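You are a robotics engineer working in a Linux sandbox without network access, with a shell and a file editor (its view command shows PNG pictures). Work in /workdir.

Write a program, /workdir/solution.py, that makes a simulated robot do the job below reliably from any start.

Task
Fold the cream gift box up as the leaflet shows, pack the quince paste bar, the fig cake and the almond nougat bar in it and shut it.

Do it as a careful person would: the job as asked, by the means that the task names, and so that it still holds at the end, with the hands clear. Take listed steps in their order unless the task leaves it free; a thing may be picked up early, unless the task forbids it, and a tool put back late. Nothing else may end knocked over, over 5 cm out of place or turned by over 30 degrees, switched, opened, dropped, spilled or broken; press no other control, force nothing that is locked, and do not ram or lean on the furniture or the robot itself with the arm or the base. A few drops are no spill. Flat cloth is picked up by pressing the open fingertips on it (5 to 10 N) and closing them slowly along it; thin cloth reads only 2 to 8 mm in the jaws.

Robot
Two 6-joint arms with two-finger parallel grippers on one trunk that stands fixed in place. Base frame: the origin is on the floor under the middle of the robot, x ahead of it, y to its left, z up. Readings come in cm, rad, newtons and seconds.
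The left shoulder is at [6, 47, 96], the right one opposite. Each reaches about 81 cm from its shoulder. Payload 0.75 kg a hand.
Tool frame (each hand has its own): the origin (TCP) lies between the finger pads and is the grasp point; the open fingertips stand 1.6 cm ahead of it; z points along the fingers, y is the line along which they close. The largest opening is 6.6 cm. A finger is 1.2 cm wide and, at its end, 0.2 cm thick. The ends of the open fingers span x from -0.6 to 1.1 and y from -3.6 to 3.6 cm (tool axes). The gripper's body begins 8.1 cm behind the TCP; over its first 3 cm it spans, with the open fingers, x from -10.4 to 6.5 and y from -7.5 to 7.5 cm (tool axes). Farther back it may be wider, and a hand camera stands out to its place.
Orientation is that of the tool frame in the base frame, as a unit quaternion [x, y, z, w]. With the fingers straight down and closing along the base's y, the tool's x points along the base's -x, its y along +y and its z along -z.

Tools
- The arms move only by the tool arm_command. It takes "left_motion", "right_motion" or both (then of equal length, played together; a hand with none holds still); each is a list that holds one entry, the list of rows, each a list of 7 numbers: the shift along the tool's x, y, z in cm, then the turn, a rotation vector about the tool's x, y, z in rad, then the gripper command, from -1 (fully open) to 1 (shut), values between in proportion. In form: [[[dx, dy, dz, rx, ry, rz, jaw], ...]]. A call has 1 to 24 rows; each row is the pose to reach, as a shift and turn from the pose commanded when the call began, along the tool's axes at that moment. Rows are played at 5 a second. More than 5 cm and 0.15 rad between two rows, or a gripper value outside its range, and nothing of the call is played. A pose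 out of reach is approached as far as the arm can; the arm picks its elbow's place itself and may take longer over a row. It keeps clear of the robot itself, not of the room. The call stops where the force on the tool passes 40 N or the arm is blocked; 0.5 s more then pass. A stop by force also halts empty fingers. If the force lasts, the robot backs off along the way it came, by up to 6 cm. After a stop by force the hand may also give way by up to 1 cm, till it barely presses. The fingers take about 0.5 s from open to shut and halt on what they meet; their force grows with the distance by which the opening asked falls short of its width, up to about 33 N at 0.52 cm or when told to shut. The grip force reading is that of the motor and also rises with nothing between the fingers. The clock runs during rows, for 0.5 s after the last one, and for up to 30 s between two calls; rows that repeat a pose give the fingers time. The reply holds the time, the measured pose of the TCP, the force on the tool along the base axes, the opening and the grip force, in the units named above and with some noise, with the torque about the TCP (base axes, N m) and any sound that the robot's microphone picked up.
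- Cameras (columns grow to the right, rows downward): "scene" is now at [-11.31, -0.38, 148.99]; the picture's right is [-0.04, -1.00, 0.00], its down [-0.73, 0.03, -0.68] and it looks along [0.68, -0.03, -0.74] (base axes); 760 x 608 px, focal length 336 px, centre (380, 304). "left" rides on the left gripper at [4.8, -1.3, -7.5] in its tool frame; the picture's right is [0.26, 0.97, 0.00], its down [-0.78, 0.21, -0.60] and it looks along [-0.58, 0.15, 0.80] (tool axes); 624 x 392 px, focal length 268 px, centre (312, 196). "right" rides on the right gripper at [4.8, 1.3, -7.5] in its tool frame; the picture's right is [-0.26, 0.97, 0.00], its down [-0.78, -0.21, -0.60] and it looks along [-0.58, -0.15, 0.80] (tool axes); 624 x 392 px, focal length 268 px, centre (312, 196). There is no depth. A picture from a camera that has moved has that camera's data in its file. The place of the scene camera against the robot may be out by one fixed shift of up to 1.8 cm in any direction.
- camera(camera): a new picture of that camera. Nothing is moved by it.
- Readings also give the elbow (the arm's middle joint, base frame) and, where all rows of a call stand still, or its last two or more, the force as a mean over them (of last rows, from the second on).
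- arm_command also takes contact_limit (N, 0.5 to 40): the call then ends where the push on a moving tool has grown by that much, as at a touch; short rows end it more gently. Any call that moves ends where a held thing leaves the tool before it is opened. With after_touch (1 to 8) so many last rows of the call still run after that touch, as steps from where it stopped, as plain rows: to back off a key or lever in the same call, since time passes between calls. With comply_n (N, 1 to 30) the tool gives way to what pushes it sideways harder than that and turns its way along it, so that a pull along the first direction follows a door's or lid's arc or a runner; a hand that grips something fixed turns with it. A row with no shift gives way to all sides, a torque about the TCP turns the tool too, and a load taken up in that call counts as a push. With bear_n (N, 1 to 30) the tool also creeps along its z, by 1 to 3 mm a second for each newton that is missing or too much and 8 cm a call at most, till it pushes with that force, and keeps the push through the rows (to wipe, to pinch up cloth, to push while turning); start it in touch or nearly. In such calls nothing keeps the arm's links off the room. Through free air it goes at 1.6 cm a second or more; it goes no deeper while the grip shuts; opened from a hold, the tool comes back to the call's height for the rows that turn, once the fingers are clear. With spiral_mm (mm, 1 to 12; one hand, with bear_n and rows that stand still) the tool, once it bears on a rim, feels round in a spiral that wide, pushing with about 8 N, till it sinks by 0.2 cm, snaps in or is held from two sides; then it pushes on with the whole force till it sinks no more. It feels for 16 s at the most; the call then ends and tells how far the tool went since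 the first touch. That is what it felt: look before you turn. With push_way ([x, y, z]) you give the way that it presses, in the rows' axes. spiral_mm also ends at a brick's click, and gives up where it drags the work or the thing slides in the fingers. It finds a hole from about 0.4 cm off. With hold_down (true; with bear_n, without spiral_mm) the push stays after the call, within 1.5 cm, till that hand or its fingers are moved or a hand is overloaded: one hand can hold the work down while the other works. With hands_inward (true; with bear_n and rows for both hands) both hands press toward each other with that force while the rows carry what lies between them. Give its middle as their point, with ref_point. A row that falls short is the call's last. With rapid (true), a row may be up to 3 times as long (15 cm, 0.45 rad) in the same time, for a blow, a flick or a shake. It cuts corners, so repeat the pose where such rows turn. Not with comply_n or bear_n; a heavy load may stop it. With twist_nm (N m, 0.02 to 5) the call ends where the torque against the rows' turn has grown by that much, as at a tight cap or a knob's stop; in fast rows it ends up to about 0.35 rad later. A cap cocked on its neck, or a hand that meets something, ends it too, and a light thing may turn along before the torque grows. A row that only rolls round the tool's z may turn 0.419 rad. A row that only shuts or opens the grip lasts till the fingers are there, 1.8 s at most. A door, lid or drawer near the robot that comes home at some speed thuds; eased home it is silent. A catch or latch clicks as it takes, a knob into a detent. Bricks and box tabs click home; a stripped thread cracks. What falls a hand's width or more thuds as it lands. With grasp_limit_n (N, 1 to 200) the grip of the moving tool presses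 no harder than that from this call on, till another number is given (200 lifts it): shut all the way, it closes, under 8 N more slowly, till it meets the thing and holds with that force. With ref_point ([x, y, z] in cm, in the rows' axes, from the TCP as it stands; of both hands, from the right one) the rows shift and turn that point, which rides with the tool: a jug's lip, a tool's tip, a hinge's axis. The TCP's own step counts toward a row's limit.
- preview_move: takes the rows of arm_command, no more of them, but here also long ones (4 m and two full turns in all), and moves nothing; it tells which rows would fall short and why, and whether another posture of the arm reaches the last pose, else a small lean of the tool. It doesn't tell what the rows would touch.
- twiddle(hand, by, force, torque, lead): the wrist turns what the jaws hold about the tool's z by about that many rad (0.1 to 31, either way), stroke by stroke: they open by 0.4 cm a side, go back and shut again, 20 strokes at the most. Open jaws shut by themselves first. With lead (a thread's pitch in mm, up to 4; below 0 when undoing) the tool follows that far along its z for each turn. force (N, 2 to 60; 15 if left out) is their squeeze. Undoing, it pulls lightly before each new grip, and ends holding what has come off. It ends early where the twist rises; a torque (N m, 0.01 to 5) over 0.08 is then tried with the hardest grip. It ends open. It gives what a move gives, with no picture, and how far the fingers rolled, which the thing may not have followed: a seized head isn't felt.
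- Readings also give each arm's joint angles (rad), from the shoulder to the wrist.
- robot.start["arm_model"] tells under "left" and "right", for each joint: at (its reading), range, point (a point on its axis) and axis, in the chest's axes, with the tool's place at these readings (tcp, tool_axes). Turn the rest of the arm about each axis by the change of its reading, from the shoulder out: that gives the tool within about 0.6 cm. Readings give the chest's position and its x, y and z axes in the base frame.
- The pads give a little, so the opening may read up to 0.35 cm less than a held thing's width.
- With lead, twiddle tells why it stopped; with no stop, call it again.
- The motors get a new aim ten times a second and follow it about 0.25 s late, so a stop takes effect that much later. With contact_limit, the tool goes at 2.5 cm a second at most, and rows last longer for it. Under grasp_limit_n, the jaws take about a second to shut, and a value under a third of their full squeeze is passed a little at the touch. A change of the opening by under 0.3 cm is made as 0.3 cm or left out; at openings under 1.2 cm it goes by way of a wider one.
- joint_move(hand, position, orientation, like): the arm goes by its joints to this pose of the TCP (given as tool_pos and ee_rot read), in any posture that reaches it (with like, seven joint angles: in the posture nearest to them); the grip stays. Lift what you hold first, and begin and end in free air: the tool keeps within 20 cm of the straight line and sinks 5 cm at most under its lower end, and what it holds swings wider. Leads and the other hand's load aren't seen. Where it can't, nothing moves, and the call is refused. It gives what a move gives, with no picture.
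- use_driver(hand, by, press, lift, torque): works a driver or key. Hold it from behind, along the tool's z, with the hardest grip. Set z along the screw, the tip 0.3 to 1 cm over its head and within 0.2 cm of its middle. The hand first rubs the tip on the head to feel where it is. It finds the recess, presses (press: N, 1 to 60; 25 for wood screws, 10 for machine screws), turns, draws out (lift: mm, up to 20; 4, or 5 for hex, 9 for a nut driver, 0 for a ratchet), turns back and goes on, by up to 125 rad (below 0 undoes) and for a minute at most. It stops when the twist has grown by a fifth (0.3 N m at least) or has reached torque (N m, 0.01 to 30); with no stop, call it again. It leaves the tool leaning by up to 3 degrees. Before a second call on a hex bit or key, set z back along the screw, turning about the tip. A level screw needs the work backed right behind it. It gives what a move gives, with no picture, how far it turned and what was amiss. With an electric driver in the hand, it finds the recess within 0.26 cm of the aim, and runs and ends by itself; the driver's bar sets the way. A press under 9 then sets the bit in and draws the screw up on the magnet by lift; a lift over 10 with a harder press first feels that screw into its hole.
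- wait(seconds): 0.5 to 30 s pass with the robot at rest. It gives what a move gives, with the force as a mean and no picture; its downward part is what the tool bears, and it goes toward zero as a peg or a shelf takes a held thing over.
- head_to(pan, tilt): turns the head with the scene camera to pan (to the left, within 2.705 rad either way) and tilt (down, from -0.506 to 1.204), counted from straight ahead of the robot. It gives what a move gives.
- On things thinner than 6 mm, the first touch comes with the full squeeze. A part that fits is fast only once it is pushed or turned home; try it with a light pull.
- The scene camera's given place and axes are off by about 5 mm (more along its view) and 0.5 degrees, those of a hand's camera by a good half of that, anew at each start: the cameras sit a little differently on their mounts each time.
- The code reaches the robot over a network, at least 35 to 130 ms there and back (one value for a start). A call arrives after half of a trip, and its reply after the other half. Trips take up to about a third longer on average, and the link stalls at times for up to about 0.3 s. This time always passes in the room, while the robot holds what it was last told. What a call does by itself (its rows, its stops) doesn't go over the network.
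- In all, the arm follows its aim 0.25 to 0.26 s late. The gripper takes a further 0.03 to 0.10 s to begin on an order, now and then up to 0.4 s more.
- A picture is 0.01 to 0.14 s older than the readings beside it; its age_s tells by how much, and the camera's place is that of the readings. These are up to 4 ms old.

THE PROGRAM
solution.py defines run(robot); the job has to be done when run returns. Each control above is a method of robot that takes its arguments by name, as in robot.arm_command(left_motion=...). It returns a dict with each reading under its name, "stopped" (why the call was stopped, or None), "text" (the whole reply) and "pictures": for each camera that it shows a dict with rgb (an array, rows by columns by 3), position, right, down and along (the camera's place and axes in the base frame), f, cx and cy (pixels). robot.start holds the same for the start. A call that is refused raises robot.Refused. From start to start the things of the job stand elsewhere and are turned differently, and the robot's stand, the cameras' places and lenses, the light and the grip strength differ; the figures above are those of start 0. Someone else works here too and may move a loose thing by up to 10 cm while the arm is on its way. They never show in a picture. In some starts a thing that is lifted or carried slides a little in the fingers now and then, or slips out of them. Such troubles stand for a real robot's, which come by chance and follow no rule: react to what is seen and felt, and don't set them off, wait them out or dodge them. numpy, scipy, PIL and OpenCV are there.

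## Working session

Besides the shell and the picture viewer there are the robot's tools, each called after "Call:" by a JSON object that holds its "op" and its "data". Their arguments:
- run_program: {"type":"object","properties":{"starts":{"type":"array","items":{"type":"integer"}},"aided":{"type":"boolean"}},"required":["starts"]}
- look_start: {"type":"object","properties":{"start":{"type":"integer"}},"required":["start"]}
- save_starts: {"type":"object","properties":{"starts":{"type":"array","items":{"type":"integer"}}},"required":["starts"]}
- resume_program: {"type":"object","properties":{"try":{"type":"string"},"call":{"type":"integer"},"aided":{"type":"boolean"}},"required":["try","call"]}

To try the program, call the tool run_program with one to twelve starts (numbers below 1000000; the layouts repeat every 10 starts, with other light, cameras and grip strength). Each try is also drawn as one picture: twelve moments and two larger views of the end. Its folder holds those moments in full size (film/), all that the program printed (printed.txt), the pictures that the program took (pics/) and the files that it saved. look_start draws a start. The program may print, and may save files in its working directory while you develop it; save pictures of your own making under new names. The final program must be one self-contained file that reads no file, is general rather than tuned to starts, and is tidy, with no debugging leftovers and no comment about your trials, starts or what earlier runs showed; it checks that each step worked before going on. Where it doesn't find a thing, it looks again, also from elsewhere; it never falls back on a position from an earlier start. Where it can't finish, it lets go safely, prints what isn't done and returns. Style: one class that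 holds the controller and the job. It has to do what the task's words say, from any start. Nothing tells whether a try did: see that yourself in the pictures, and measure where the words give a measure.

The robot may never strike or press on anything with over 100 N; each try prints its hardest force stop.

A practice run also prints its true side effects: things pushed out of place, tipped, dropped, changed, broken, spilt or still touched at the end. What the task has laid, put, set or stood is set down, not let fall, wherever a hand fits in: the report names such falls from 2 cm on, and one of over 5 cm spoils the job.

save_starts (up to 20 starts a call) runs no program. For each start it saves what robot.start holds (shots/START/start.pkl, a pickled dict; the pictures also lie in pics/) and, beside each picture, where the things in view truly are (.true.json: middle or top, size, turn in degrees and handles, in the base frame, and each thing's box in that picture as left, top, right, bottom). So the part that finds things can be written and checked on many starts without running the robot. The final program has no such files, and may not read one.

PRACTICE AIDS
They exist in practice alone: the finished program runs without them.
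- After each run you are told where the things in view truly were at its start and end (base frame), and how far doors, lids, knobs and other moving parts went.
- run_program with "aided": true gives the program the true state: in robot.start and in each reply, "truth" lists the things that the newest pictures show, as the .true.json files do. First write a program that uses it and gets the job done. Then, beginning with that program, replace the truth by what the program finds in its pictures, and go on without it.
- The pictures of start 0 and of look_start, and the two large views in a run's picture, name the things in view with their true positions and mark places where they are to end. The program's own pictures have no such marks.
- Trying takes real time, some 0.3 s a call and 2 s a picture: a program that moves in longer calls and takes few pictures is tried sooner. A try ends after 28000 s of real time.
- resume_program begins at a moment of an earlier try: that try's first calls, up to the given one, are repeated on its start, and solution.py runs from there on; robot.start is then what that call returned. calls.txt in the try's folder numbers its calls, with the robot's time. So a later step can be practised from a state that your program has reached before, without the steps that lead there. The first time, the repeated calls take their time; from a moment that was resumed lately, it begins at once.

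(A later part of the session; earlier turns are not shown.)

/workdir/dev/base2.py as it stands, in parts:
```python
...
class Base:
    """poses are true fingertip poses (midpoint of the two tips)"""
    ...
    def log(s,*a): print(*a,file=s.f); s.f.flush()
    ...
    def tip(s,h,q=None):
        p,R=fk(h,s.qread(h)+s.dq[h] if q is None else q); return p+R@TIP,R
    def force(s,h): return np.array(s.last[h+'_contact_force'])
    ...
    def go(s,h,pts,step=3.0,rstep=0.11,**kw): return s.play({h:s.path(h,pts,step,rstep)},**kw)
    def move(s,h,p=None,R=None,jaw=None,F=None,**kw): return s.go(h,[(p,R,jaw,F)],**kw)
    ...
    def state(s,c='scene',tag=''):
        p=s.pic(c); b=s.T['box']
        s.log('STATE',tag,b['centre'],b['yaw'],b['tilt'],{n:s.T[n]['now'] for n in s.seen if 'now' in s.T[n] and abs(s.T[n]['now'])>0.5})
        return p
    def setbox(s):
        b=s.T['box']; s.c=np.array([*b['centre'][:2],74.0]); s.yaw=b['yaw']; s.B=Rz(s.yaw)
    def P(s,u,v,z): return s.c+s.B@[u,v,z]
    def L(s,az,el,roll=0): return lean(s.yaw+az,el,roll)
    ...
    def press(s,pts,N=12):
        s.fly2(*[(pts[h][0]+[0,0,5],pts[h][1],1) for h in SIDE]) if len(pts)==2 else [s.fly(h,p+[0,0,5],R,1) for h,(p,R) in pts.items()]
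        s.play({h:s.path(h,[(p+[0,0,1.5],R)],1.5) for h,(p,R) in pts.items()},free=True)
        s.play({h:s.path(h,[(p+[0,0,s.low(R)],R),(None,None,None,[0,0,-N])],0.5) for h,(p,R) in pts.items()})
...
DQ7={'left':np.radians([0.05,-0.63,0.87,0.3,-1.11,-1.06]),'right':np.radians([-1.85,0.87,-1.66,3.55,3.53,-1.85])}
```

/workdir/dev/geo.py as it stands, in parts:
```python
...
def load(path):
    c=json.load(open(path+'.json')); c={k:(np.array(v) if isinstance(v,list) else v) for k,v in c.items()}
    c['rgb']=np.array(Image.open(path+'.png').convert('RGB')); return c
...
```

```bash
cd /workdir && cat dev/vis0.py dev/t5.py dev/e7.py dev/geo.py dev/sc.py dev/mont.py dev/last.sh
```

```text
from scipy.ndimage import map_coordinates, gaussian_filter
HALF=[(0,-10.05),(0.7,-10.3),(1.0,-11.05),(9.98,-11.05),(9.98,-10.95),(12.8,-10.7),(15.5,-9.3),(15.5,-6.2),(15.0,-5.95),(15.0,-5.75),(15.9,-5.75),(15.9,-5.45),(21.6,-5.3),(21.6,5.3),(15.9,5.45),(15.9,5.75),(15.0,5.75),(15.0,5.95),(15.5,6.2),(15.5,9.3),(12.8,10.7),(9.98,10.95),(9.3,11.1),(11.2,12.2),(13.0,14.6),(13.8,17.2),(13.8,20.3),(9.3,21.6),(9.3,22.2),(8.85,22.25),(8.85,25.2),(8.3,26.4),(7.0,26.95),(0,26.95)]
OUT=np.array(HALF+[(-u,v) for u,v in HALF[-2:0:-1]])
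def camR(c): return np.column_stack([c['right'],c['down'],c['along']])
def project(c,p,R,P):
    d=(P-p)@R; return np.stack([c['cx']+c['f']*d[...,0]/d[...,2],c['cy']+c['f']*d[...,1]/d[...,2]],-1),d[...,2]
def samples(poly,ds=0.4,minlen=0.9):
    P=[];T=[]
    for a,b in zip(poly,np.roll(poly,-1,0)):
        L=np.linalg.norm(b-a)
        if L<minlen: continue
        n=int(L/ds)
        for k in range(n): P.append(a+(b-a)*(k+0.5)/n); T.append((b-a)/L)
    return np.array(P),np.array(T)
def fitcam(c,ctr,B,poly=OUT,z=0.25,show=False):
    P2,T2=samples(poly); P=ctr+np.c_[P2,np.full(len(P2),z)]@B.T; N=np.c_[T2[:,1],-T2[:,0],0*T2[:,0]]@B.T
    rgb=c['rgb'].astype(np.float32); blue=gaussian_filter(rgb[...,2],0.7); red=gaussian_filter(rgb[...,0],0.7)
    p=np.array(c['position']); R=camR(c); U,_,V=np.linalg.svd(R); R=U@V; p0,R0=p.copy(),R.copy()
    for reach in (35,25,15,8,5,3,3):
        q,zz=project(c,p,R,P); q2,_=project(c,p,R,P+np.cross([0,0,1],N)*0.05); t=q2-q; t/=np.linalg.norm(t,axis=1,keepdims=True); n=np.c_[t[:,1],-t[:,0]]
        n*=np.sign(((project(c,p,R,P+N*0.05)[0]-q)*n).sum(1))[:,None]
        s=np.arange(-reach-3,reach+3.1,0.5); S=q[:,None]+n[:,None]*s[:,None]
        g=lambda im:map_coordinates(im,[S[...,1],S[...,0]],order=1,cval=np.nan)
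        b=g(blue); r=g(red)
        gr=b[:,4:-8]-b[:,8:-4]; out_r=r[:,12:]; out_b=b[:,12:]; in_b=b[:,:-12]; in_r=r[:,:-12]
        ok=(out_r>55)&(out_b<0.62*out_r)&(in_b>0.6*in_r)&(in_r>100)
        gr=np.where(ok&np.isfinite(gr),gr,0); k=np.argmax(gr*np.exp(-0.5*(s[6:-6]/reach)**2),1); i=np.arange(len(k))
        good=(gr[i,k]>25)&(zz>3)&(k>0)&(k<gr.shape[1]-1); k=np.clip(k,1,gr.shape[1]-2)
        a0,a1,a2=gr[i,k-1],gr[i,k],gr[i,k+1]; off=s[6:-6][k]+0.5*np.clip(0.5*(a0-a2)/np.minimum(a0-2*a1+a2,-1e-3),-1,1)
        if good.sum()<15: return None
        tq=(q+n*off[:,None])[good]; nn=n[good]; PP=P[good]
        for it in range(4):
            def f(x): return ((project(c,p+x[:3],Rot.from_rotvec(x[3:]).as_matrix()@R,PP)[0]-tq)*nn).sum(1)
            e=f(np.zeros(6)); J=np.column_stack([(f(np.eye(6)[j]*1e-4)-e)/1e-4 for j in range(6)])
            w=1/(1+(e/(0.2*reach))**2)/(0.2*reach)**2*0.2; L=np.diag([1/1.0]*3+[1/0.06**2]*3); x0=np.r_[p-p0,Rot.from_matrix(R@R0.T).as_rotvec()]
            H=J.T@(J*w[:,None])+L; x=-np.linalg.solve(H,J.T@(w*e)+L@x0)
            p=p+x[:3]; R=Rot.from_rotvec(x[3:]).as_matrix()@R
    return dict(p=p,R=R,p0=p0,R0=R0,n=int(good.sum()),rms=float(np.median(abs(e))),sd=np.sqrt(np.diag(np.linalg.inv(H))))
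exec(open('dev/base.py').read()); exec(open('dev/vis0.py').read())
from scipy.optimize import least_squares
def grav(q):
    # gravity torque shape per joint from a potential with three point masses
    def U(q):
        d=np.degrees(q); A=Rz(d[0])@Ry(d[1]); e=A@[6,0,30]; F=A@Ry(d[2]-90); w=e+F@[30,0,0]
        R=F@Rx(d[3])@Ry(d[4])@Rx(d[5])@np.array([[0,0,1],[0,1,0],[-1,0,0.]])
        return 9.81*(0.8*e[2]*0.7+0.75*(e[2]+w[2])/2+0.75*(w+R@[-1,0,8])[2])/100
    return np.array([-(U(q+np.eye(6)[i]*1e-5)-U(q))/1e-5 for i in range(6)])
for s in (7,4):
    D=pickle.load(open(f'runs/007_start{s}/data.pkl','rb')); b=D['T']['box']; c=np.array([*b['centre'][:2],74.]); B=Rz(b['yaw'])
    for h in SIDE:
        O=[]
        for x in D['data']:
            if x['pic'] is None or x['h']!=h: continue
            F=fitcam(x['pic'],c,B)
            if F is None or F['rms']>0.6: continue
            p=np.array(x['r'][h+'_tool_pos']); R=Rot.from_quat(x['r'][h+'_ee_rot']).as_matrix()
            qr=np.array(x['r'][h+'_joint angles'])[[0,1,3,4,5,6]]; p,R=fk(h,qr)
            O.append((qr,R.T@(F['p0']-p),R.T@F['R0'],F,grav(qr)))
        print(s,h,len(O),'cam in tool',np.mean([o[1] for o in O],0),np.std([o[1] for o in O],0),Rot.from_matrix([o[2] for o in O]).mean().as_rotvec()*57.296, 'f',x['pic']['f'] if x['pic'] else '')
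        for mode in (0,1,2):
            def res(k):
                E=[]
                for q,cp,cR,F,g in O:
                    dq=k[:6]+(0 if mode==0 else k[12:18]*g if mode==1 else k[12:18]*np.tanh(g/0.05))
                    p,R=fk(h,q+dq); P=p+R@(cp+k[6:9]); Q=R@cR@Rot.from_rotvec(k[9:12]).as_matrix()
                    e=np.r_[P-F['p'],Rot.from_matrix(Q@F['R'].T).as_rotvec()]
                    E.append(e/np.hypot(F['sd'],[.05,.05,.05,.002,.002,.002]))
                return np.r_[np.ravel(E),k[:6]/0.04,k[6:9]/0.3,k[9:12]/0.006,k[12:18]/0.05]
            r=least_squares(res,np.zeros(18),loss='soft_l1'); k=r.x
            print('  mode',mode,'chi %.2f'%np.sqrt(np.mean(r.fun[:-18]**2)),'dq deg',np.degrees(k[:6]),'mount',k[6:9],np.degrees(k[9:12]),'g',np.degrees(k[12:]) if mode else '')
def run(robot):
    b=Base(robot,DQ7); b.verbose=False
    b.state(); b.setbox()
    R=b.L(0,40,90); off=R@[0,3.3,0]; off*=-np.sign(off[2])
    b.go('right',[(b.P(19.3,0,3.5)-off,R),(b.P(17.5,0,5.0)-off,)],step=0.5)
    b.state('scene','held')
    b.move('right',b.P(23,0,3.5)-off,step=1)
    b.state('scene','free')
    b.move('right',b.P(25,0,2),R,1,step=1)
    A=lambda a,r=4.2:b.P(10.33+r*np.cos(np.radians(a)),0,0.15+r*np.sin(np.radians(a)))
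    b.go('right',[(b.P(18,0,1.0),),(A(25),)],step=1)
    for a in (60,90,115,140):
        b.go('right',[(A(k),b.L(0,40+max(0,k-80)*0.6,90)) for k in range(30,a+1,10)]+[(A(a),)],step=1)
        b.state('scene',f'held {a}'); b.log('   F',b.B.T@b.force('right'))
        b.go('right',[(A(k),b.L(0,40+max(0,k-80)*0.6,90)) for k in range(a,20,-10)],step=1)
        b.state('scene',f'free {a}')
    robot.wait(seconds=10); b.state('scene','10 s later')
    b.state('right'); b.state('left')
import numpy as np, json
from PIL import Image
def load(path):
    c=json.load(open(path+'.json')); c={k:(np.array(v) if isinstance(v,list) else v) for k,v in c.items()}
    c['rgb']=np.array(Image.open(path+'.png').convert('RGB')); return c
def ray(c,u,v): 
    d=c['along']+c['right']*(u-c['cx'])/c['f']+c['down']*(v-c['cy'])/c['f']; return d/np.linalg.norm(d)
def onz(c,u,v,z=74.0):
    d=ray(c,u,v); return c['position']+d*(z-c['position'][2])/d[2]
def proj(c,P):
    d=np.asarray(P,float)-c['position']; z=d@c['along']
    return np.stack([c['cx']+c['f']*(d@c['right'])/z, c['cy']+c['f']*(d@c['down'])/z],-1)
def tri(obs):
    A=np.zeros((3,3)); b=np.zeros(3)
    for c,u,v in obs:
        d=ray(c,u,v); M=np.eye(3)-np.outer(d,d); A+=M; b+=M@c['position']
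    return np.linalg.solve(A,b)
import sys,glob; sys.path.insert(0,'/workdir/dev')
from mont import mont
d=sorted(glob.glob('/workdir/runs/*'))[-1] if len(sys.argv)<2 or sys.argv[1]=='-' else glob.glob('/workdir/runs/'+sys.argv[1]+'*')[0]
f=sorted(glob.glob(d+'/pics/*.png'),key=lambda x:int(x.split('/')[-1].split('_')[0]))
sl=eval('f['+(sys.argv[2] if len(sys.argv)>2 else '-9:')+']')
mont('/workdir/v/b.png',sl,3,0.7,crop=(255,165,505,322) if len(sys.argv)<4 else eval(sys.argv[3]))
import sys,glob
from PIL import Image, ImageDraw
# usage: mont.py out cols scale files...
def mont(out,files,cols=2,scale=1.0,rot=True,crop=None):
    ims=[]
    for f in files:
        im=Image.open(f).convert('RGB')
        if rot and ('left' in f or 'right' in f): im=im.rotate(180)
        if crop and ('scene' in f or 'film' in f): im=im.crop(crop)
        ims.append((f,im))
    W=int(624*scale); H=int(392*scale)
    M=Image.new('RGB',(W*cols,H*((len(ims)+cols-1)//cols)))
    for i,(f,im) in enumerate(ims):
        k=min(W/im.width,H/im.height); im=im.resize((int(im.width*k),int(im.height*k)),Image.LANCZOS)
        ImageDraw.Draw(im).text((3,3),f.split('/')[-1],fill=(255,0,0))
        M.paste(im,((i%cols)*W,(i//cols)*H))
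    M.save(out)
if __name__=='__main__':
    mont(sys.argv[1],sys.argv[4:],int(sys.argv[2]),float(sys.argv[3]))
d=$(ls -d /workdir/runs/* | tail -1); echo $d; cat $d/log.txt
```

View /workdir/start0/pics/000_scene.png

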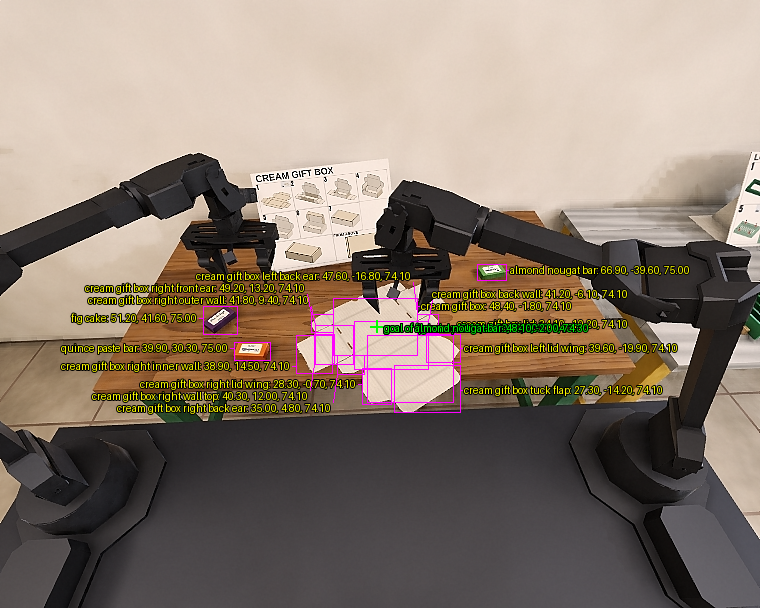

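```bash
cd /workdir && ls -la v pics runs/003_start0/pics runs/002_start0/pics | head -80; cat runs/010_start7/log.txt; cat shots/7/pics/000_scene.true.json | head -c 3000
```

```text
pics:
total 8
drwxr-xr-x 2 agent agent 4096 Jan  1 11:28 .
drwxr-xr-x 8 agent agent 4096 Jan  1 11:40 ..

runs/002_start0/pics:
total 4600
drwxr-xr-x 2 agent agent   4096 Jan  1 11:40 .
drwxr-xr-x 4 agent agent   4096 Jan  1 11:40 ..
-rw-r--r-- 1 agent agent    196 Jan  1  1970 000_left.json
-rw-r--r-- 1 agent agent 323335 Jan  1  1970 000_left.png
-rw-r--r-- 1 agent agent    196 Jan  1  1970 000_right.json
-rw-r--r-- 1 agent agent 402663 Jan  1  1970 000_right.png
-rw-r--r-- 1 agent agent    196 Jan  1  1970 000_scene.json
-rw-r--r-- 1 agent agent 563042 Jan  1  1970 000_scene.png
-rw-r--r-- 1 agent agent    193 Jan  1  1970 005_scene.json
-rw-r--r-- 1 agent agent 559345 Jan  1  1970 005_scene.png
-rw-r--r-- 1 agent agent    194 Jan  1  1970 007_left.json
-rw-r--r-- 1 agent agent 300284 Jan  1  1970 007_left.png
-rw-r--r-- 1 agent agent    195 Jan  1  1970 009_left.json
-rw-r--r-- 1 agent agent 306920 Jan  1  1970 009_left.png
-rw-r--r-- 1 agent agent    196 Jan  1  1970 012_left.json
-rw-r--r-- 1 agent agent 304744 Jan  1  1970 012_left.png
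-rw-r--r-- 1 agent agent    196 Jan  1  1970 017_right.json
-rw-r--r-- 1 agent agent 376894 Jan  1  1970 017_right.png
-rw-r--r-- 1 agent agent    195 Jan  1  1970 019_right.json
-rw-r--r-- 1 agent agent 373754 Jan  1  1970 019_right.png
-rw-r--r-- 1 agent agent    199 Jan  1  1970 021_right.json
-rw-r--r-- 1 agent agent 372281 Jan  1  1970 021_right.png
-rw-r--r-- 1 agent agent    196 Jan  1  1970 024_right.json
-rw-r--r-- 1 agent agent 369557 Jan  1  1970 024_right.png
-rw-r--r-- 1 agent agent    196 Jan  1  1970 026_right.json
-rw-r--r-- 1 agent agent 374185 Jan  1  1970 026_right.png

runs/003_start0/pics:
total 6492
drwxr-xr-x 2 agent agent   4096 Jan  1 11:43 .
drwxr-xr-x 4 agent agent   4096 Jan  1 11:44 ..
-rw-r--r-- 1 agent agent    196 Jan  1  1970 000_left.json
-rw-r--r-- 1 agent agent 323335 Jan  1  1970 000_left.png
-rw-r--r-- 1 agent agent    196 Jan  1  1970 000_right.json
-rw-r--r-- 1 agent agent 402663 Jan  1  1970 000_right.png
-rw-r--r-- 1 agent agent    196 Jan  1  1970 000_scene.json
-rw-r--r-- 1 agent agent 563042 Jan  1  1970 000_scene.png
-rw-r--r-- 1 agent agent    197 Jan  1  1970 004_left.json
-rw-r--r-- 1 agent agent 305096 Jan  1  1970 004_left.png
-rw-r--r-- 1 agent agent    197 Jan  1  1970 006_left.json
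-rw-r--r-- 1 agent agent 300334 Jan  1  1970 006_left.png
-rw-r--r-- 1 agent agent    196 Jan  1  1970 008_left.json
-rw-r--r-- 1 agent agent 298184 Jan  1  1970 008_left.png
-rw-r--r-- 1 agent agent    194 Jan  1  1970 010_left.json
-rw-r--r-- 1 agent agent 297906 Jan  1  1970 010_left.png
-rw-r--r-- 1 agent agent    196 Jan  1  1970 013_left.json
-rw-r--r-- 1 agent agent 302943 Jan  1  1970 013_left.png
-rw-r--r-- 1 agent agent    195 Jan  1  1970 015_left.json
-rw-r--r-- 1 agent agent 305895 Jan  1  1970 015_left.png
-rw-r--r-- 1 agent agent    194 Jan  1  1970 019_left.json
-rw-r--r-- 1 agent agent 317650 Jan  1  1970 019_left.png
-rw-r--r-- 1 agent agent    193 Jan  1  1970 021_left.json
-rw-r--r-- 1 agent agent 304484 Jan  1  1970 021_left.png
-rw-r--r-- 1 agent agent    193 Jan  1  1970 023_left.json
-rw-r--r-- 1 agent agent 314245 Jan  1  1970 023_left.png
-rw-r--r-- 1 agent agent    196 Jan  1  1970 025_left.json
-rw-r--r-- 1 agent agent 297210 Jan  1  1970 025_left.png
-rw-r--r-- 1 agent agent    195 Jan  1  1970 029_right.json
-rw-r--r-- 1 agent agent 411572 Jan  1  1970 029_right.png
-rw-r--r-- 1 agent agent    193 Jan  1  1970 032_right.json
-rw-r--r-- 1 agent agent 409686 Jan  1  1970 032_right.png
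-rw-r--r-- 1 agent agent    194 Jan  1  1970 034_right.json
-rw-r--r-- 1 agent agent 407718 Jan  1  1970 034_right.png
-rw-r--r-- 1 agent agent    196 Jan  1  1970 037_right.json
-rw-r--r-- 1 agent agent 408630 Jan  1  1970 037_right.png
-rw-r--r-- 1 agent agent    196 Jan  1  1970 038_scene.json
-rw-r--r-- 1 agent agent 563258 Jan  1  1970 038_scene.png

v:
total 6612
drwxr-xr-x 2 agent agent    4096 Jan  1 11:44 .
drwxr-xr-x 8 agent agent    4096 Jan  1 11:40 ..
-rw-r--r-- 1 agent agent 1495026 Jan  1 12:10 a.png
STATE  [37.5, -2.5, 74.1] -75.0 0 {'right inner wall': 3.7, 'right wall top': 4.3, 'right outer wall': 8.3}
STATE held [37.5, -2.5, 74.1] -75.0 0 {'right inner wall': 7.0, 'right wall top': 8.1, 'right outer wall': 31.2}
STATE free [37.5, -2.5, 74.1] -75.0 0 {'right inner wall': 0.9, 'right wall top': 0.8, 'right outer wall': 10.6}
STATE held 60 [37.5, -2.2, 74.1] -74.0 0 {'right inner wall': -51.3, 'right wall top': -5.9, 'right outer wall': 91.7}
   F [ 1.5   1.36 -4.8 ]
STATE free 60 [37.5, -2.2, 74.1] -74.0 0 {'right inner wall': -51.6, 'right wall top': -6.3, 'right outer wall': 81.9}
STATE held 90 [37.5, -2.2, 74.1] -74.0 0 {'right wall top': -2.8, 'right inner wall': -29.8, 'right outer wall': 94.6}
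   F [ 0.1   1.53 -5.8 ]
STATE free 90 [37.5, -2.2, 74.1] -74.0 0 {'right wall top': -3.0, 'right inner wall': -32.2, 'right outer wall': 70.6}
STATE held 115 [37.5, -2.2, 74.1] -74.0 0 {'right wall top': -3.7, 'right inner wall': -34.6, 'right outer wall': 111.9}
   F [ 3.89 -3.63  2.5 ]
STATE free 115 [37.5, -2.2, 74.1] -74.0 0 {'right wall top': -3.5, 'right inner wall': -34.6, 'right outer wall': 70.8}
STATE held 140 [37.6, -2.2, 74.1] -74.0 0 {'right wall top': -3.7, 'right outer wall': 126.0, 'right inner wall': -34.5}
   F [ 8.33 -8.34  3.1 ]
STATE free 140 [37.6, -2.2, 74.1] -74.0 0 {'right wall top': -4.2, 'right inner wall': -37.7, 'right outer wall': 74.1}
STATE 10 s later [37.6, -2.2, 74.1] -74.0 0 {'right wall top': -4.5, 'right inner wall': -38.5, 'right outer wall': 74.4}
STATE  [37.6, -2.2, 74.1] -74.0 0 {'right wall top': -4.5, 'right inner wall': -38.5, 'right outer wall': 74.4}
STATE  [37.6, -2.2, 74.1] -74.0 0 {'right wall top': -4.5, 'right inner wall': -38.5, 'right outer wall': 74.4}
{"time_s": 0.0, "things": [{"name": "cream gift box", "centre": [37.3, -10.1, 74.1], "size": [20.6, 11.5, 0.3], "yaw": -60.0, "tilt": 0, "foot_top_z": [74.0, 74.3], "box": [403, 328, 491, 387]}, {"name": "quince paste bar", "centre": [36.7, 33.9, 75.0], "size": [7.8, 4.2, 2.1], "yaw": -105.0, "tilt": 0, "foot_top_z": [74.0, 76.1], "box": [271, 327, 304, 350]}, {"name": "cream gift box inside", "top": [37.6, -9.9, 74.3], "size": [16.2, 8.8], "yaw": -60.0}, {"name": "fig cake", "centre": [46.9, 31.6, 75.0], "size": [7.8, 4.2, 2.1], "yaw": 27.0, "tilt": 0, "foot_top_z": [74.0, 76.1], "box": [297, 299, 316, 325]}, {"name": "almond nougat bar", "centre": [30.0, -37.5, 75.0], "size": [7.8, 4.2, 2.1], "yaw": -171.0, "tilt": 0, "foot_top_z": [74.0, 76.1], "box": [544, 374, 576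, 407]}, {"name": "cream gift box left inner wall", "centre": [27.8, 6.3, 74.1], "handles": [[26.9, 7.9, 74.1]], "moves": "turns", "axis": [0.87, 0.5, 0.0], "pivot": [29.1, 4.0, 74.1], "now": 0.0, "shut_open": [90.0, 0.0], "box": [366, 359, 401, 401]}, {"name": "cream gift box left wall top", "centre": [29.3, 3.8, 74.1], "moves": "turns", "axis": [0.87, 0.5, 0.0], "pivot": [29.5, 3.5, 74.1], "now": 0.0, "shut_open": [90.0, 0.0], "box": [383, 358, 403, 395]}, {"name": "cream gift box left back ear", "centre": [38.2, 4.9, 74.1], "handles": [[36.8, 6.5, 74.1]], "moves": "turns", "axis": [0.87, 0.5, 0.0], "pivot": [39.6, 2.8, 74.1], "now": 0.0, "shut_open": [90.0, 0.0], "box": [381, 337, 403, 356]}, {"name": "cream gift box front wall", "centre": [30.1, -14.3, 74.1], "moves": "turns", "axis": [-0.5, 0.87, 0.0], "pivot": [32.3, -13.0, 74.1], "now": 0.0, "shut_open": [90.0, 0.0], "box": [424, 360, 502, 405]}, {"name": "cream gift box left outer wall", "centre": [30.8, 1.2, 74.1], "moves": "turns", "axis": [0.87, 0.5, 0.0], "pivot": [32.1, -1.1, 74.1], "now": -0.0, "shut_open": [90.0, 0.0], "box": [385, 351, 423, 395]}, {"name": "cream gift box right front ear", "centre": [36.4, -25.0, 74.1], "handles": [[37.8, -26.6, 74.1]], "moves": "turns", "axis": [-0.87, -0.5, 0.0], "pivot": [35.0, -23.0, 74.1], "now": -0.0, "shut_open": [90.0, 0.0], "box": [491, 354, 514, 375]}, {"name": "cream gift box left lid wing", "centre": [46.2, 8.0, 74.1], "handles": [[46.5, 10.1, 74.1]], "moves": "turns", "axis": [0.87, 0.5, 0.0], "pivot": [46.9, 6.2, 74.1], "now": 0.0, "shut_open": [90.0, 0.0], "box": [372, 309, 398, 335]}, {"name": "cream gift box right outer wall", "centre": [43.8, -21.3, 74.1], "moves": "turns", "axis": [-0.87, -0.5, 0.0], "pivot": [42.5, -19.0, 74.1], "now": -0.0, "shut_open":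 [90.0, 0.0], "box": [467, 322, 508, 359]}, {"name": "cream gift box left front ear", "centre": [23.9, -3.4, 74.1], "handles": [[23.2, -1.4, 74.1]], "moves": "turns", "axis": [0.87, 0.5, 0.0], "pivot": [25.0, -5.7, 74.1], "now": -0.0, "shut_open": [90.0, 0.0], "box": [406, 387, 434, 407]}, {"name": "cream gift box right wall top", "centre": [45.3, -23.9, 74.1], "moves": "turns", "axis": [-0.87, -0.5, 0.0], "pivot":
```

```bash
cd /workdir && python3 dev/mont.py v/a.png 3 0.8 runs/003_start0/pics/004_left.png runs/003_start0/pics/006_left.png runs/003_start0/pics/008_left.png runs/003_start0/pics/010_left.png runs/003_start0/pics/013_left.png runs/003_start0/pics/015_left.png runs/003_start0/pics/019_left.png runs/003_start0/pics/029_right.png runs/003_start0/pics/034_right.png; python3 -c "
import json,glob
S={}
for f in glob.glob('shots/*/pics/*.true.json'):
    for t in json.load(open(f))['things']:
        if 'shut_open' in t: S[t['name']]=(t['shut_open'],'handles' in t)
for k,v in sorted(S.items()): print(k,v)
"
```

```text
cream gift box back wall ([90.0, 0.0], False)
cream gift box front wall ([90.0, 0.0], False)
cream gift box left back ear ([90.0, 0.0], True)
cream gift box left front ear ([90.0, 0.0], True)
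cream gift box left inner wall ([90.0, 0.0], True)
cream gift box left lid wing ([90.0, 0.0], True)
cream gift box left outer wall ([90.0, 0.0], False)
cream gift box left wall top ([90.0, 0.0], False)
cream gift box lid ([90.0, 0.0], False)
cream gift box right back ear ([90.0, 0.0], True)
cream gift box right front ear ([90.0, 0.0], True)
cream gift box right inner wall ([90.0, 0.0], True)
cream gift box right lid wing ([90.0, 0.0], True)
cream gift box right outer wall ([90.0, 0.0], False)
cream gift box right wall top ([90.0, 0.0], False)
cream gift box tuck flap ([90.0, 0.0], True)
```

View /workdir/v/a.png

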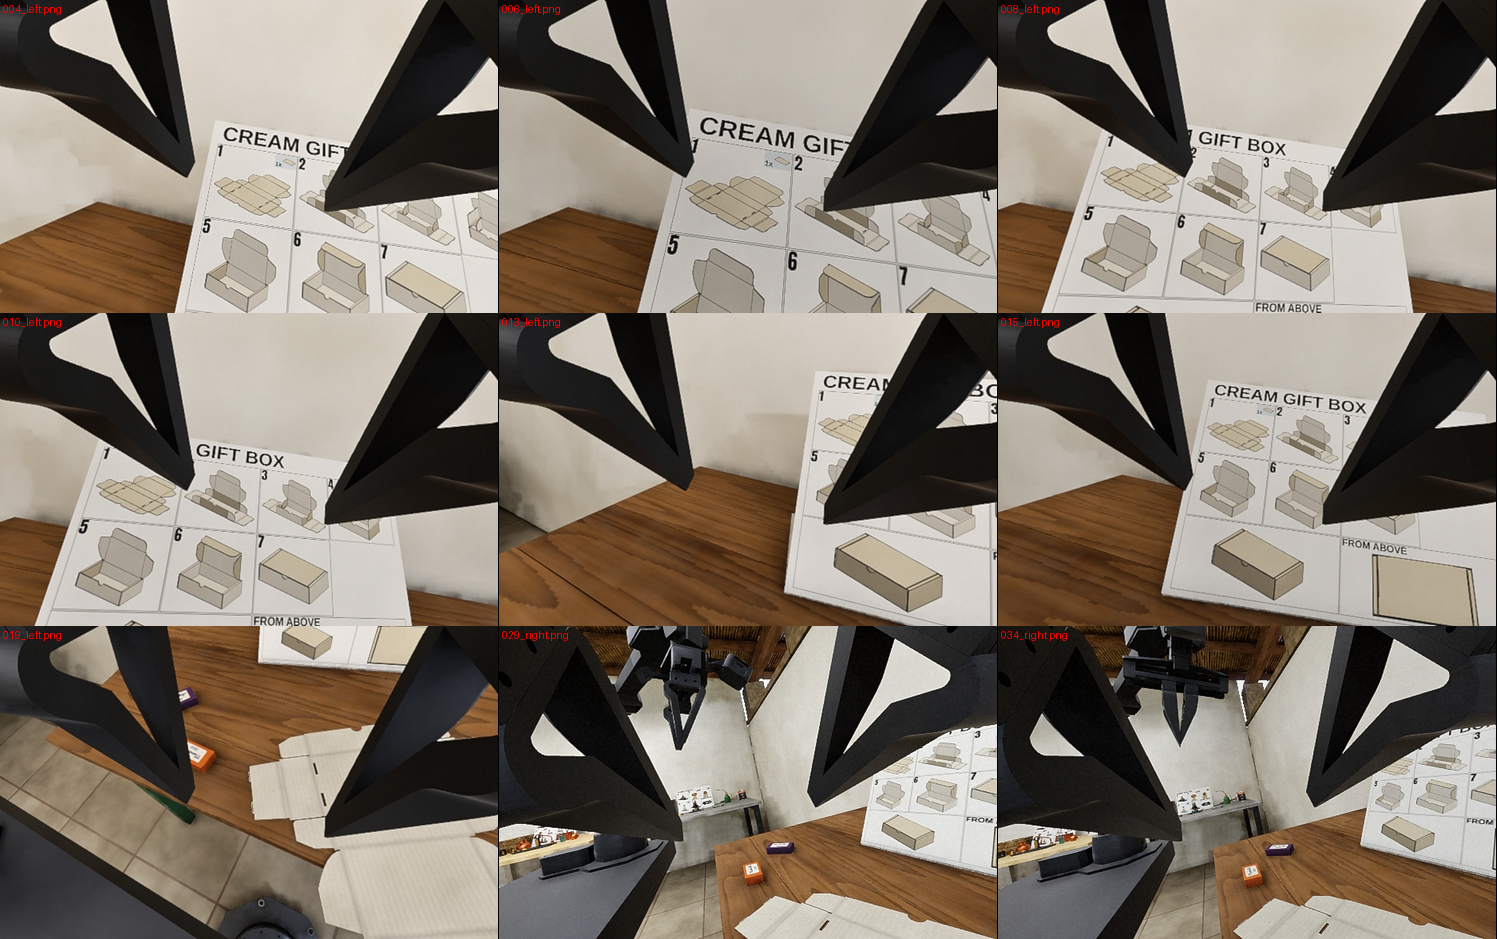

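```bash
cd /workdir && cat > dev/e8.py <<'EOF'
def run(robot):
    b=Base(robot,DQ7); b.verbose=False
    b.state(); b.setbox()
    def pose(a,r,el=40):
        R=b.L(0,el,90); off=R@[0,3.3,0]; off*=-np.sign(off[2])
        return (b.P(10.33+r*np.cos(np.radians(a)),0,0.15+r*np.sin(np.radians(a)))-off,R)
    a0=15
    for a in (45,70,90,105,118,130):
        b.go('right',[pose(k,10.0) for k in list(range(a0,a,10))+[a]],step=1.5)
        b.state('scene',f'held {a}'); b.log('   F',b.B.T@b.force('right'))
        a0=max(10,a-45)
        b.go('right',[pose(k,10.0) for k in range(a,a0-1,-10)],step=2)
        b.state('scene',f'free {a}')
    robot.wait(seconds=20); b.state('scene','20 s later')
EOF
cat dev/base2.py dev/e8.py > solution.py
python3 - <<'EOF'
import json,glob,pickle
for f in sorted(glob.glob('/workdir/shots/*/pics/000_scene.true.json')):
    print(f.split('/')[3],[(t['name'][:6],t['size']) for t in json.load(open(f))['things'] if 'size' in t])
s=pickle.load(open('/workdir/shots/0/start.pkl','rb'))
for j in s['arm_model']['right']['joints'] if 'joints' in s['arm_model']['right'] else [s['arm_model']['right']]: print(j)
EOF
```

```text
0 [('cream ', [20.6, 11.5, 0.3]), ('quince', [7.8, 4.2, 2.1]), ('cream ', [16.2, 8.8]), ('fig ca', [7.8, 4.2, 2.1]), ('almond', [7.8, 4.2, 2.1])]
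1 [('cream ', [20.6, 11.5, 0.3]), ('quince', [7.8, 4.2, 2.1]), ('cream ', [16.2, 8.8]), ('fig ca', [7.8, 4.2, 2.1]), ('almond', [7.8, 4.2, 2.1])]
2 [('cream ', [20.6, 11.5, 0.3]), ('quince', [7.8, 4.2, 2.1]), ('cream ', [16.2, 8.8]), ('fig ca', [7.8, 4.2, 2.1]), ('almond', [7.8, 4.2, 2.1])]
3 [('cream ', [20.6, 11.5, 0.3]), ('quince', [7.8, 4.2, 2.1]), ('cream ', [16.2, 8.8]), ('fig ca', [7.8, 4.2, 2.1]), ('almond', [7.8, 4.2, 2.1])]
4 [('cream ', [20.6, 11.5, 0.3]), ('quince', [7.8, 4.2, 2.1]), ('cream ', [16.2, 8.8]), ('fig ca', [7.8, 4.2, 2.1]), ('almond', [7.8, 4.2, 2.1])]
5 [('cream ', [20.6, 11.5, 0.3]), ('quince', [7.8, 4.2, 2.1]), ('cream ', [16.2, 8.8]), ('fig ca', [7.8, 4.2, 2.1]), ('almond', [7.8, 4.2, 2.1])]
6 [('cream ', [20.6, 11.5, 0.3]), ('quince', [7.8, 4.2, 2.1]), ('cream ', [16.2, 8.8]), ('fig ca', [7.8, 4.2, 2.1]), ('almond', [7.8, 4.2, 2.1])]
7 [('cream ', [20.6, 11.5, 0.3]), ('quince', [7.8, 4.2, 2.1]), ('cream ', [16.2, 8.8]), ('fig ca', [7.8, 4.2, 2.1]), ('almond', [7.8, 4.2, 2.1])]
8 [('cream ', [20.6, 11.5, 0.3]), ('quince', [7.8, 4.2, 2.1]), ('cream ', [16.2, 8.8]), ('fig ca', [7.8, 4.2, 2.1]), ('almond', [7.8, 4.2, 2.1])]
9 [('cream ', [20.6, 11.5, 0.3]), ('quince', [7.8, 4.2, 2.1]), ('cream ', [16.2, 8.8]), ('fig ca', [7.8, 4.2, 2.1]), ('almond', [7.8, 4.2, 2.1])]
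{'at': [1.07128, 0.37612, 0.0, 1.10148, 0.00087, 1.68145, 1.06535], 'range': [[-3.05433, 3.05433], [-1.81514, 1.22173], [0.0, 0.0], [0.03491, 3.10669], [-3.05433, 3.05433], [-1.8326, 2.19911], [-3.05433, 3.05433]], 'point': [[6.0, -47.0, -4.8], [6.0, -47.0, 0.0], [6.0, -47.0, 0.0], [13.93, -32.46, 25.72], [23.47, -14.98, 27.57], [28.24, -6.24, 28.5], [28.14, -6.4, 18.03]], 'axis': [[0.0, 0.0, 1.0], [-0.8778, 0.479, 0.0], [0.0, 0.0, 0.0], [-0.8778, 0.479, 0.0], [0.4769, 0.874, 0.093], [-0.8779, 0.4789, 0.0009], [-0.0092, -0.015, -0.9998]], 'slides': [False, False, False, False, False, False, False], 'tcp': [28.06, -6.54, 8.53], 'tool_axes': [[-1.0, -0.0052, 0.0085], [-0.0053, 0.9999, -0.015], [-0.0084, -0.015, -0.9999]]}
```

Call:
{"op": "resume_program", "data": {"try": "009_start7", "call": 38, "aided": true}}

```text
start 7: the program ran to its end; ended at 94 s after 27 calls; force stops 0; side effects: gift is still touched; gift right inner is still touched; picture: runs/011_start7/film.png
truly, at the start (base frame, cm): cream gift box middle [37.3, -10.1, 74.1], turned -60.0 degrees; quince paste bar middle [36.7, 33.9, 75.0], turned -105.0 degrees; cream gift box inside top [37.6, -9.9, 74.3], turned -60.0 degrees; fig cake middle [46.9, 31.6, 75.0], turned 27.0 degrees; almond nougat bar middle [30.0, -37.5, 75.0], turned -171.0 degrees; cream gift box left inner wall middle [27.8, 6.3, 74.1], turned to 0.0 degrees (shut 90.0, open 0.0); cream gift box left wall top middle [29.3, 3.8, 74.1], turned to 0.0 degrees (shut 90.0, open 0.0); cream gift box left back ear middle [38.2, 4.9, 74.1], turned to 0.0 degrees (shut 90.0, open 0.0); cream gift box front wall middle [30.1, -14.3, 74.1], turned to 0.0 degrees (shut 90.0, open 0.0); cream gift box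 left outer wall middle [30.8, 1.2, 74.1], turned to -0.0 degrees (shut 90.0, open 0.0); cream gift box right front ear middle [36.4, -25.0, 74.1], turned to -0.0 degrees (shut 90.0, open 0.0); cream gift box left lid wing middle [46.2, 8.0, 74.1], turned to 0.0 degrees (shut 90.0, open 0.0); cream gift box right outer wall middle [43.8, -21.3, 74.1], turned to -0.0 degrees (shut 90.0, open 0.0); cream gift box left front ear middle [23.9, -3.4, 74.1], turned to -0.0 degrees (shut 90.0, open 0.0); cream gift box right wall top middle [45.3, -23.9, 74.1], turned to 0.0 degrees (shut 90.0, open 0.0); cream gift box back wall middle [44.6, -5.8, 74.1], turned to -0.0 degrees (shut 90.0, open 0.0)
truly, at the end (base frame, cm): cream gift box middle [37.5, -2.5, 74.1], turned -75.0 degrees; quince paste bar middle [36.7, 33.9, 75.0], turned -105.0 degrees; cream gift box inside top [37.9, -2.3, 74.3], turned -75.0 degrees; fig cake middle [46.9, 31.6, 75.0], turned 27.0 degrees; almond nougat bar middle [30.0, -37.5, 75.0], turned -171.0 degrees; cream gift box right inner wall middle [40.1, -12.4, 82.7], turned to 2.8 degrees (shut 90.0, open 0.0); cream gift box right wall top middle [40.2, -12.6, 79.8], turned to 3.4 degrees (shut 90.0, open 0.0); cream gift box front wall middle [29.4, -4.6, 74.2], turned to 0.1 degrees (shut 90.0, open 0.0); cream gift box back wall middle [45.6, -0.3, 74.1], turned to -0.0 degrees (shut 90.0, open 0.0); cream gift box left outer wall middle [34.2, 10.1, 74.2], turned to 0.1 degrees (shut 90.0, open 0.0); cream gift box right outer wall middle [40.2, -12.5, 76.8], turned to 88.0 degrees (shut 90.0, open 0.0); cream gift box left front ear middle [26.3, 7.5, 74.2], turned to 0.0 degrees (shut 90.0, open 0.0); cream gift box left back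 ear middle [42.3, 11.8, 74.2], turned to 0.0 degrees (shut 90.0, open 0.0); cream gift box left wall top middle [33.4, 13.0, 74.2], turned to -0.0 degrees (shut 90.0, open 0.0); cream gift box right front ear middle [32.7, -16.7, 74.2], turned to 0.0 degrees (shut 90.0, open 0.0); cream gift box right back ear middle [48.7, -12.4, 74.2], turned to 0.0 degrees (shut 90.0, open 0.0)
truly, parts that move: cream gift box left inner wall turns from 90 (shut) to 0 (open) degrees: 0 at the start, 0 to 0 on the way, 0 at the end; cream gift box left wall top turns from 90 (shut) to 0 (open) degrees: 0 at the start, 0 to 0 on the way, -0 at the end; cream gift box left back ear turns from 90 (shut) to 0 (open) degrees: 0 at the start, 0 to 0 on the way, 0 at the end; cream gift box front wall turns from 90 (shut) to 0 (open) degrees: 0 at the start, 0 to 0.1 on the way, 0.1 at the end; cream gift box left outer wall turns from 90 (shut) to 0 (open) degrees: -0 at the start, -0 to 0.1 on the way, 0.1 at the end; cream gift box right front ear turns from 90 (shut) to 0 (open) degrees: -0 at the start, -0 to -0 on the way, 0 at the end; cream gift box left lid wing turns from 90 (shut) to 0 (open) degrees: 0 at the start, 0 to 0 on the way, 0 at the end; cream gift box right outer wall turns from 90 (shut) to 0 (open) degrees: -0 at the start, -0 to 112.2 on the way, 88 at the end
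```

```bash
cd /workdir && sh dev/last.sh
```

```text
/workdir/runs/011_start7
STATE  [37.5, -2.5, 74.1] -75.0 0 {'right inner wall': 3.7, 'right wall top': 4.3, 'right outer wall': 8.3}
STATE held 45 [37.5, -2.5, 74.1] -75.0 0 {'right inner wall': 7.4, 'right wall top': 8.5, 'right outer wall': 41.3}
   F [ 0.05  4.44 -6.  ]
STATE free 45 [37.5, -2.5, 74.1] -75.0 0 {'right inner wall': 2.1, 'right wall top': 2.1, 'right outer wall': 19.8}
STATE held 70 [37.5, -2.5, 74.1] -75.0 0 {'right inner wall': 4.9, 'right wall top': 5.9, 'right outer wall': 67.0}
   F [ 1.02  1.49 -6.  ]
STATE free 70 [37.5, -2.5, 74.1] -75.0 0 {'right inner wall': 1.9, 'right wall top': 2.0, 'right outer wall': 34.7}
STATE held 90 [37.5, -2.5, 74.1] -75.0 0 {'right inner wall': 4.5, 'right wall top': 5.4, 'right outer wall': 86.6}
   F [ 3.35 -6.8   2.4 ]
STATE free 90 [37.5, -2.5, 74.1] -75.0 0 {'right inner wall': 2.4, 'right wall top': 2.5, 'right outer wall': 52.5}
STATE held 105 [37.5, -2.5, 74.1] -75.0 0 {'right inner wall': 3.7, 'right wall top': 4.5, 'right outer wall': 101.8}
   F [ 4.53 -7.84  3.3 ]
STATE free 105 [37.5, -2.5, 74.1] -75.0 0 {'right inner wall': 2.6, 'right wall top': 2.8, 'right outer wall': 65.8}
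STATE held 118 [37.5, -2.5, 74.1] -75.0 0 {'right inner wall': 3.3, 'right wall top': 4.1, 'right outer wall': 106.6}
   F [11.88 -6.29  5.2 ]
STATE free 118 [37.5, -2.5, 74.1] -75.0 0 {'right inner wall': 3.0, 'right wall top': 3.2, 'right outer wall': 77.7}
STATE held 130 [37.5, -2.4, 74.1] -75.0 0 {'right inner wall': 3.1, 'right wall top': 3.9, 'right outer wall': 112.2}
   F [16.12 -7.84  7.1 ]
STATE free 130 [37.5, -2.4, 74.1] -75.0 0 {'right inner wall': 2.8, 'right wall top': 3.4, 'right outer wall': 88.2}
STATE 20 s later [37.5, -2.5, 74.1] -75.0 0 {'right inner wall': 2.8, 'right wall top': 3.4, 'right outer wall': 88.0}
```

```bash
cd /workdir && python3 dev/sc.py - -12: "(300,190,520,330)"
```

```text
(no output)
```

View /workdir/v/b.png

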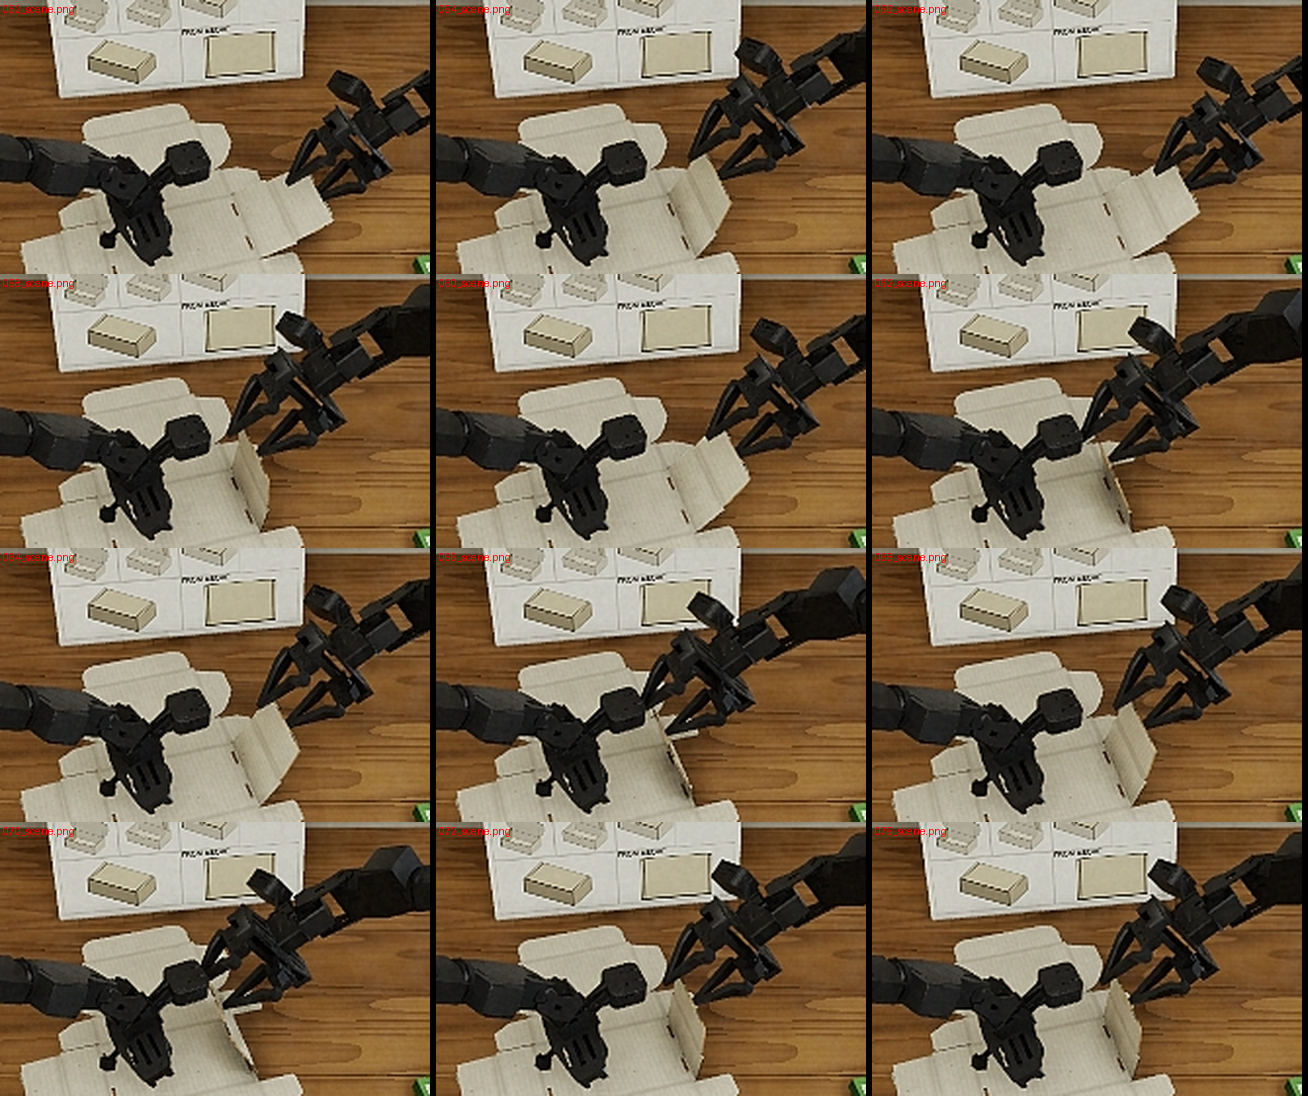

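```bash
cd /workdir && cat > dev/e8.py <<'EOF'
def run(robot):
    b=Base(robot,DQ7); b.verbose=False
    b.state(); b.setbox()
    def pose(a,r,el=40):
        R=b.L(0,el,90); off=R@[0,3.3,0]; off*=-np.sign(off[2])
        return (b.P(10.33+r*np.cos(np.radians(a)),0,0.15+r*np.sin(np.radians(a)))-off,R)
    b.go('right',[pose(k,10.0) for k in (15,20)],step=1.5)
    b.move('left',b.tip('left')[0]+[0,0,5],step=1.5)
    b.press({'left':(b.P(-5,0,0.3),b.L(180,45,0))},15)
    a0=20
    for a in (45,70,90,105,118,130,145):
        b.go('right',[pose(k,10.0) for k in list(range(a0,a,10))+[a]],step=1.5)
        b.state('scene',f'held {a}'); b.log('   F',b.B.T@b.force('right'))
        a0=8
        b.go('right',[pose(k,10.0) for k in list(range(a,a0,-15))+[a0]],step=3)
        b.state('scene',f'free {a}')
    robot.wait(seconds=20); b.state('scene','20 s later')
EOF
cat dev/base2.py dev/e8.py > solution.py
```

```text
(no output)
```

Call:
{"op": "resume_program", "data": {"try": "009_start7", "call": 38, "aided": true}}

```text
start 7: the program ran to its end; ended at 122 s after 38 calls; force stops 0; side effects: gift is still touched; picture: runs/012_start7/film.png
truly, at the start (base frame, cm): cream gift box middle [37.3, -10.1, 74.1], turned -60.0 degrees; quince paste bar middle [36.7, 33.9, 75.0], turned -105.0 degrees; cream gift box inside top [37.6, -9.9, 74.3], turned -60.0 degrees; fig cake middle [46.9, 31.6, 75.0], turned 27.0 degrees; almond nougat bar middle [30.0, -37.5, 75.0], turned -171.0 degrees; cream gift box left inner wall middle [27.8, 6.3, 74.1], turned to 0.0 degrees (shut 90.0, open 0.0); cream gift box left wall top middle [29.3, 3.8, 74.1], turned to 0.0 degrees (shut 90.0, open 0.0); cream gift box left back ear middle [38.2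, 4.9, 74.1], turned to 0.0 degrees (shut 90.0, open 0.0); cream gift box front wall middle [30.1, -14.3, 74.1], turned to 0.0 degrees (shut 90.0, open 0.0); cream gift box left outer wall middle [30.8, 1.2, 74.1], turned to -0.0 degrees (shut 90.0, open 0.0); cream gift box right front ear middle [36.4, -25.0, 74.1], turned to -0.0 degrees (shut 90.0, open 0.0); cream gift box left lid wing middle [46.2, 8.0, 74.1], turned to 0.0 degrees (shut 90.0, open 0.0); cream gift box right outer wall middle [43.8, -21.3, 74.1], turned to -0.0 degrees (shut 90.0, open 0.0); cream gift box left front ear middle [23.9, -3.4, 74.1], turned to -0.0 degrees (shut 90.0, open 0.0); cream gift box right wall top middle [45.3, -23.9, 74.1], turned to 0.0 degrees (shut 90.0, open 0.0); cream gift box back wall middle [44.6, -5.8, 74.1], turned to -0.0 degrees (shut 90.0, open 0.0)
truly, at the end (base frame, cm): cream gift box middle [36.9, -1.3, 74.1], turned -75.0 degrees; quince paste bar middle [36.7, 33.9, 75.0], turned -105.0 degrees; cream gift box inside top [37.3, -1.2, 74.3], turned -75.0 degrees; fig cake middle [46.9, 31.6, 75.0], turned 27.0 degrees; almond nougat bar middle [30.0, -37.5, 75.0], turned -171.0 degrees; cream gift box right inner wall middle [41.6, -19.6, 74.4], turned to 0.2 degrees (shut 90.0, open 0.0); cream gift box right wall top middle [40.9, -16.7, 74.3], turned to -0.1 degrees (shut 90.0, open 0.0); cream gift box right outer wall middle [40.1, -13.9, 74.2], turned to 1.8 degrees (shut 90.0, open 0.0); cream gift box back wall middle [45.0, 0.8, 74.1], turned to 0.0 degrees (shut 90.0, open 0.0); cream gift box left outer wall middle [33.6, 11.3, 74.2], turned to 0.9 degrees (shut 90.0, open 0.0); cream gift box front wall middle [28.8, -3.4, 74.2],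 turned to 0.1 degrees (shut 90.0, open 0.0); cream gift box right back ear middle [48.0, -11.3, 74.2], turned to 0.0 degrees (shut 90.0, open 0.0); cream gift box left back ear middle [41.7, 12.9, 74.2], turned to 1.3 degrees (shut 90.0, open 0.0); cream gift box left front ear middle [25.7, 8.8, 74.2], turned to 1.3 degrees (shut 90.0, open 0.0); cream gift box left wall top middle [32.8, 14.2, 74.2], turned to 0.7 degrees (shut 90.0, open 0.0); cream gift box right front ear middle [32.0, -15.5, 74.2], turned to 0.0 degrees (shut 90.0, open 0.0)
truly, parts that move: cream gift box left inner wall turns from 90 (shut) to 0 (open) degrees: 0 at the start, 0 to 0.5 on the way, 0.5 at the end; cream gift box left wall top turns from 90 (shut) to 0 (open) degrees: 0 at the start, 0 to 0.7 on the way, 0.7 at the end; cream gift box left back ear turns from 90 (shut) to 0 (open) degrees: 0 at the start, 0 to 1.9 on the way, 1.3 at the end; cream gift box front wall turns from 90 (shut) to 0 (open) degrees: 0 at the start, 0 to 0.1 on the way, 0.1 at the end; cream gift box left outer wall turns from 90 (shut) to 0 (open) degrees: -0 at the start, -0 to 2.3 on the way, 0.9 at the end; cream gift box right front ear turns from 90 (shut) to 0 (open) degrees: -0 at the start, -0 to -0 on the way, 0 at the end; cream gift box left lid wing turns from 90 (shut) to 0 (open) degrees: 0 at the start, 0 to 0 on the way, 0 at the end; cream gift box right outer wall turns from 90 (shut) to 0 (open) degrees: -0 at the start, -0 to 17.4 on the way, 1.8 at the end
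```

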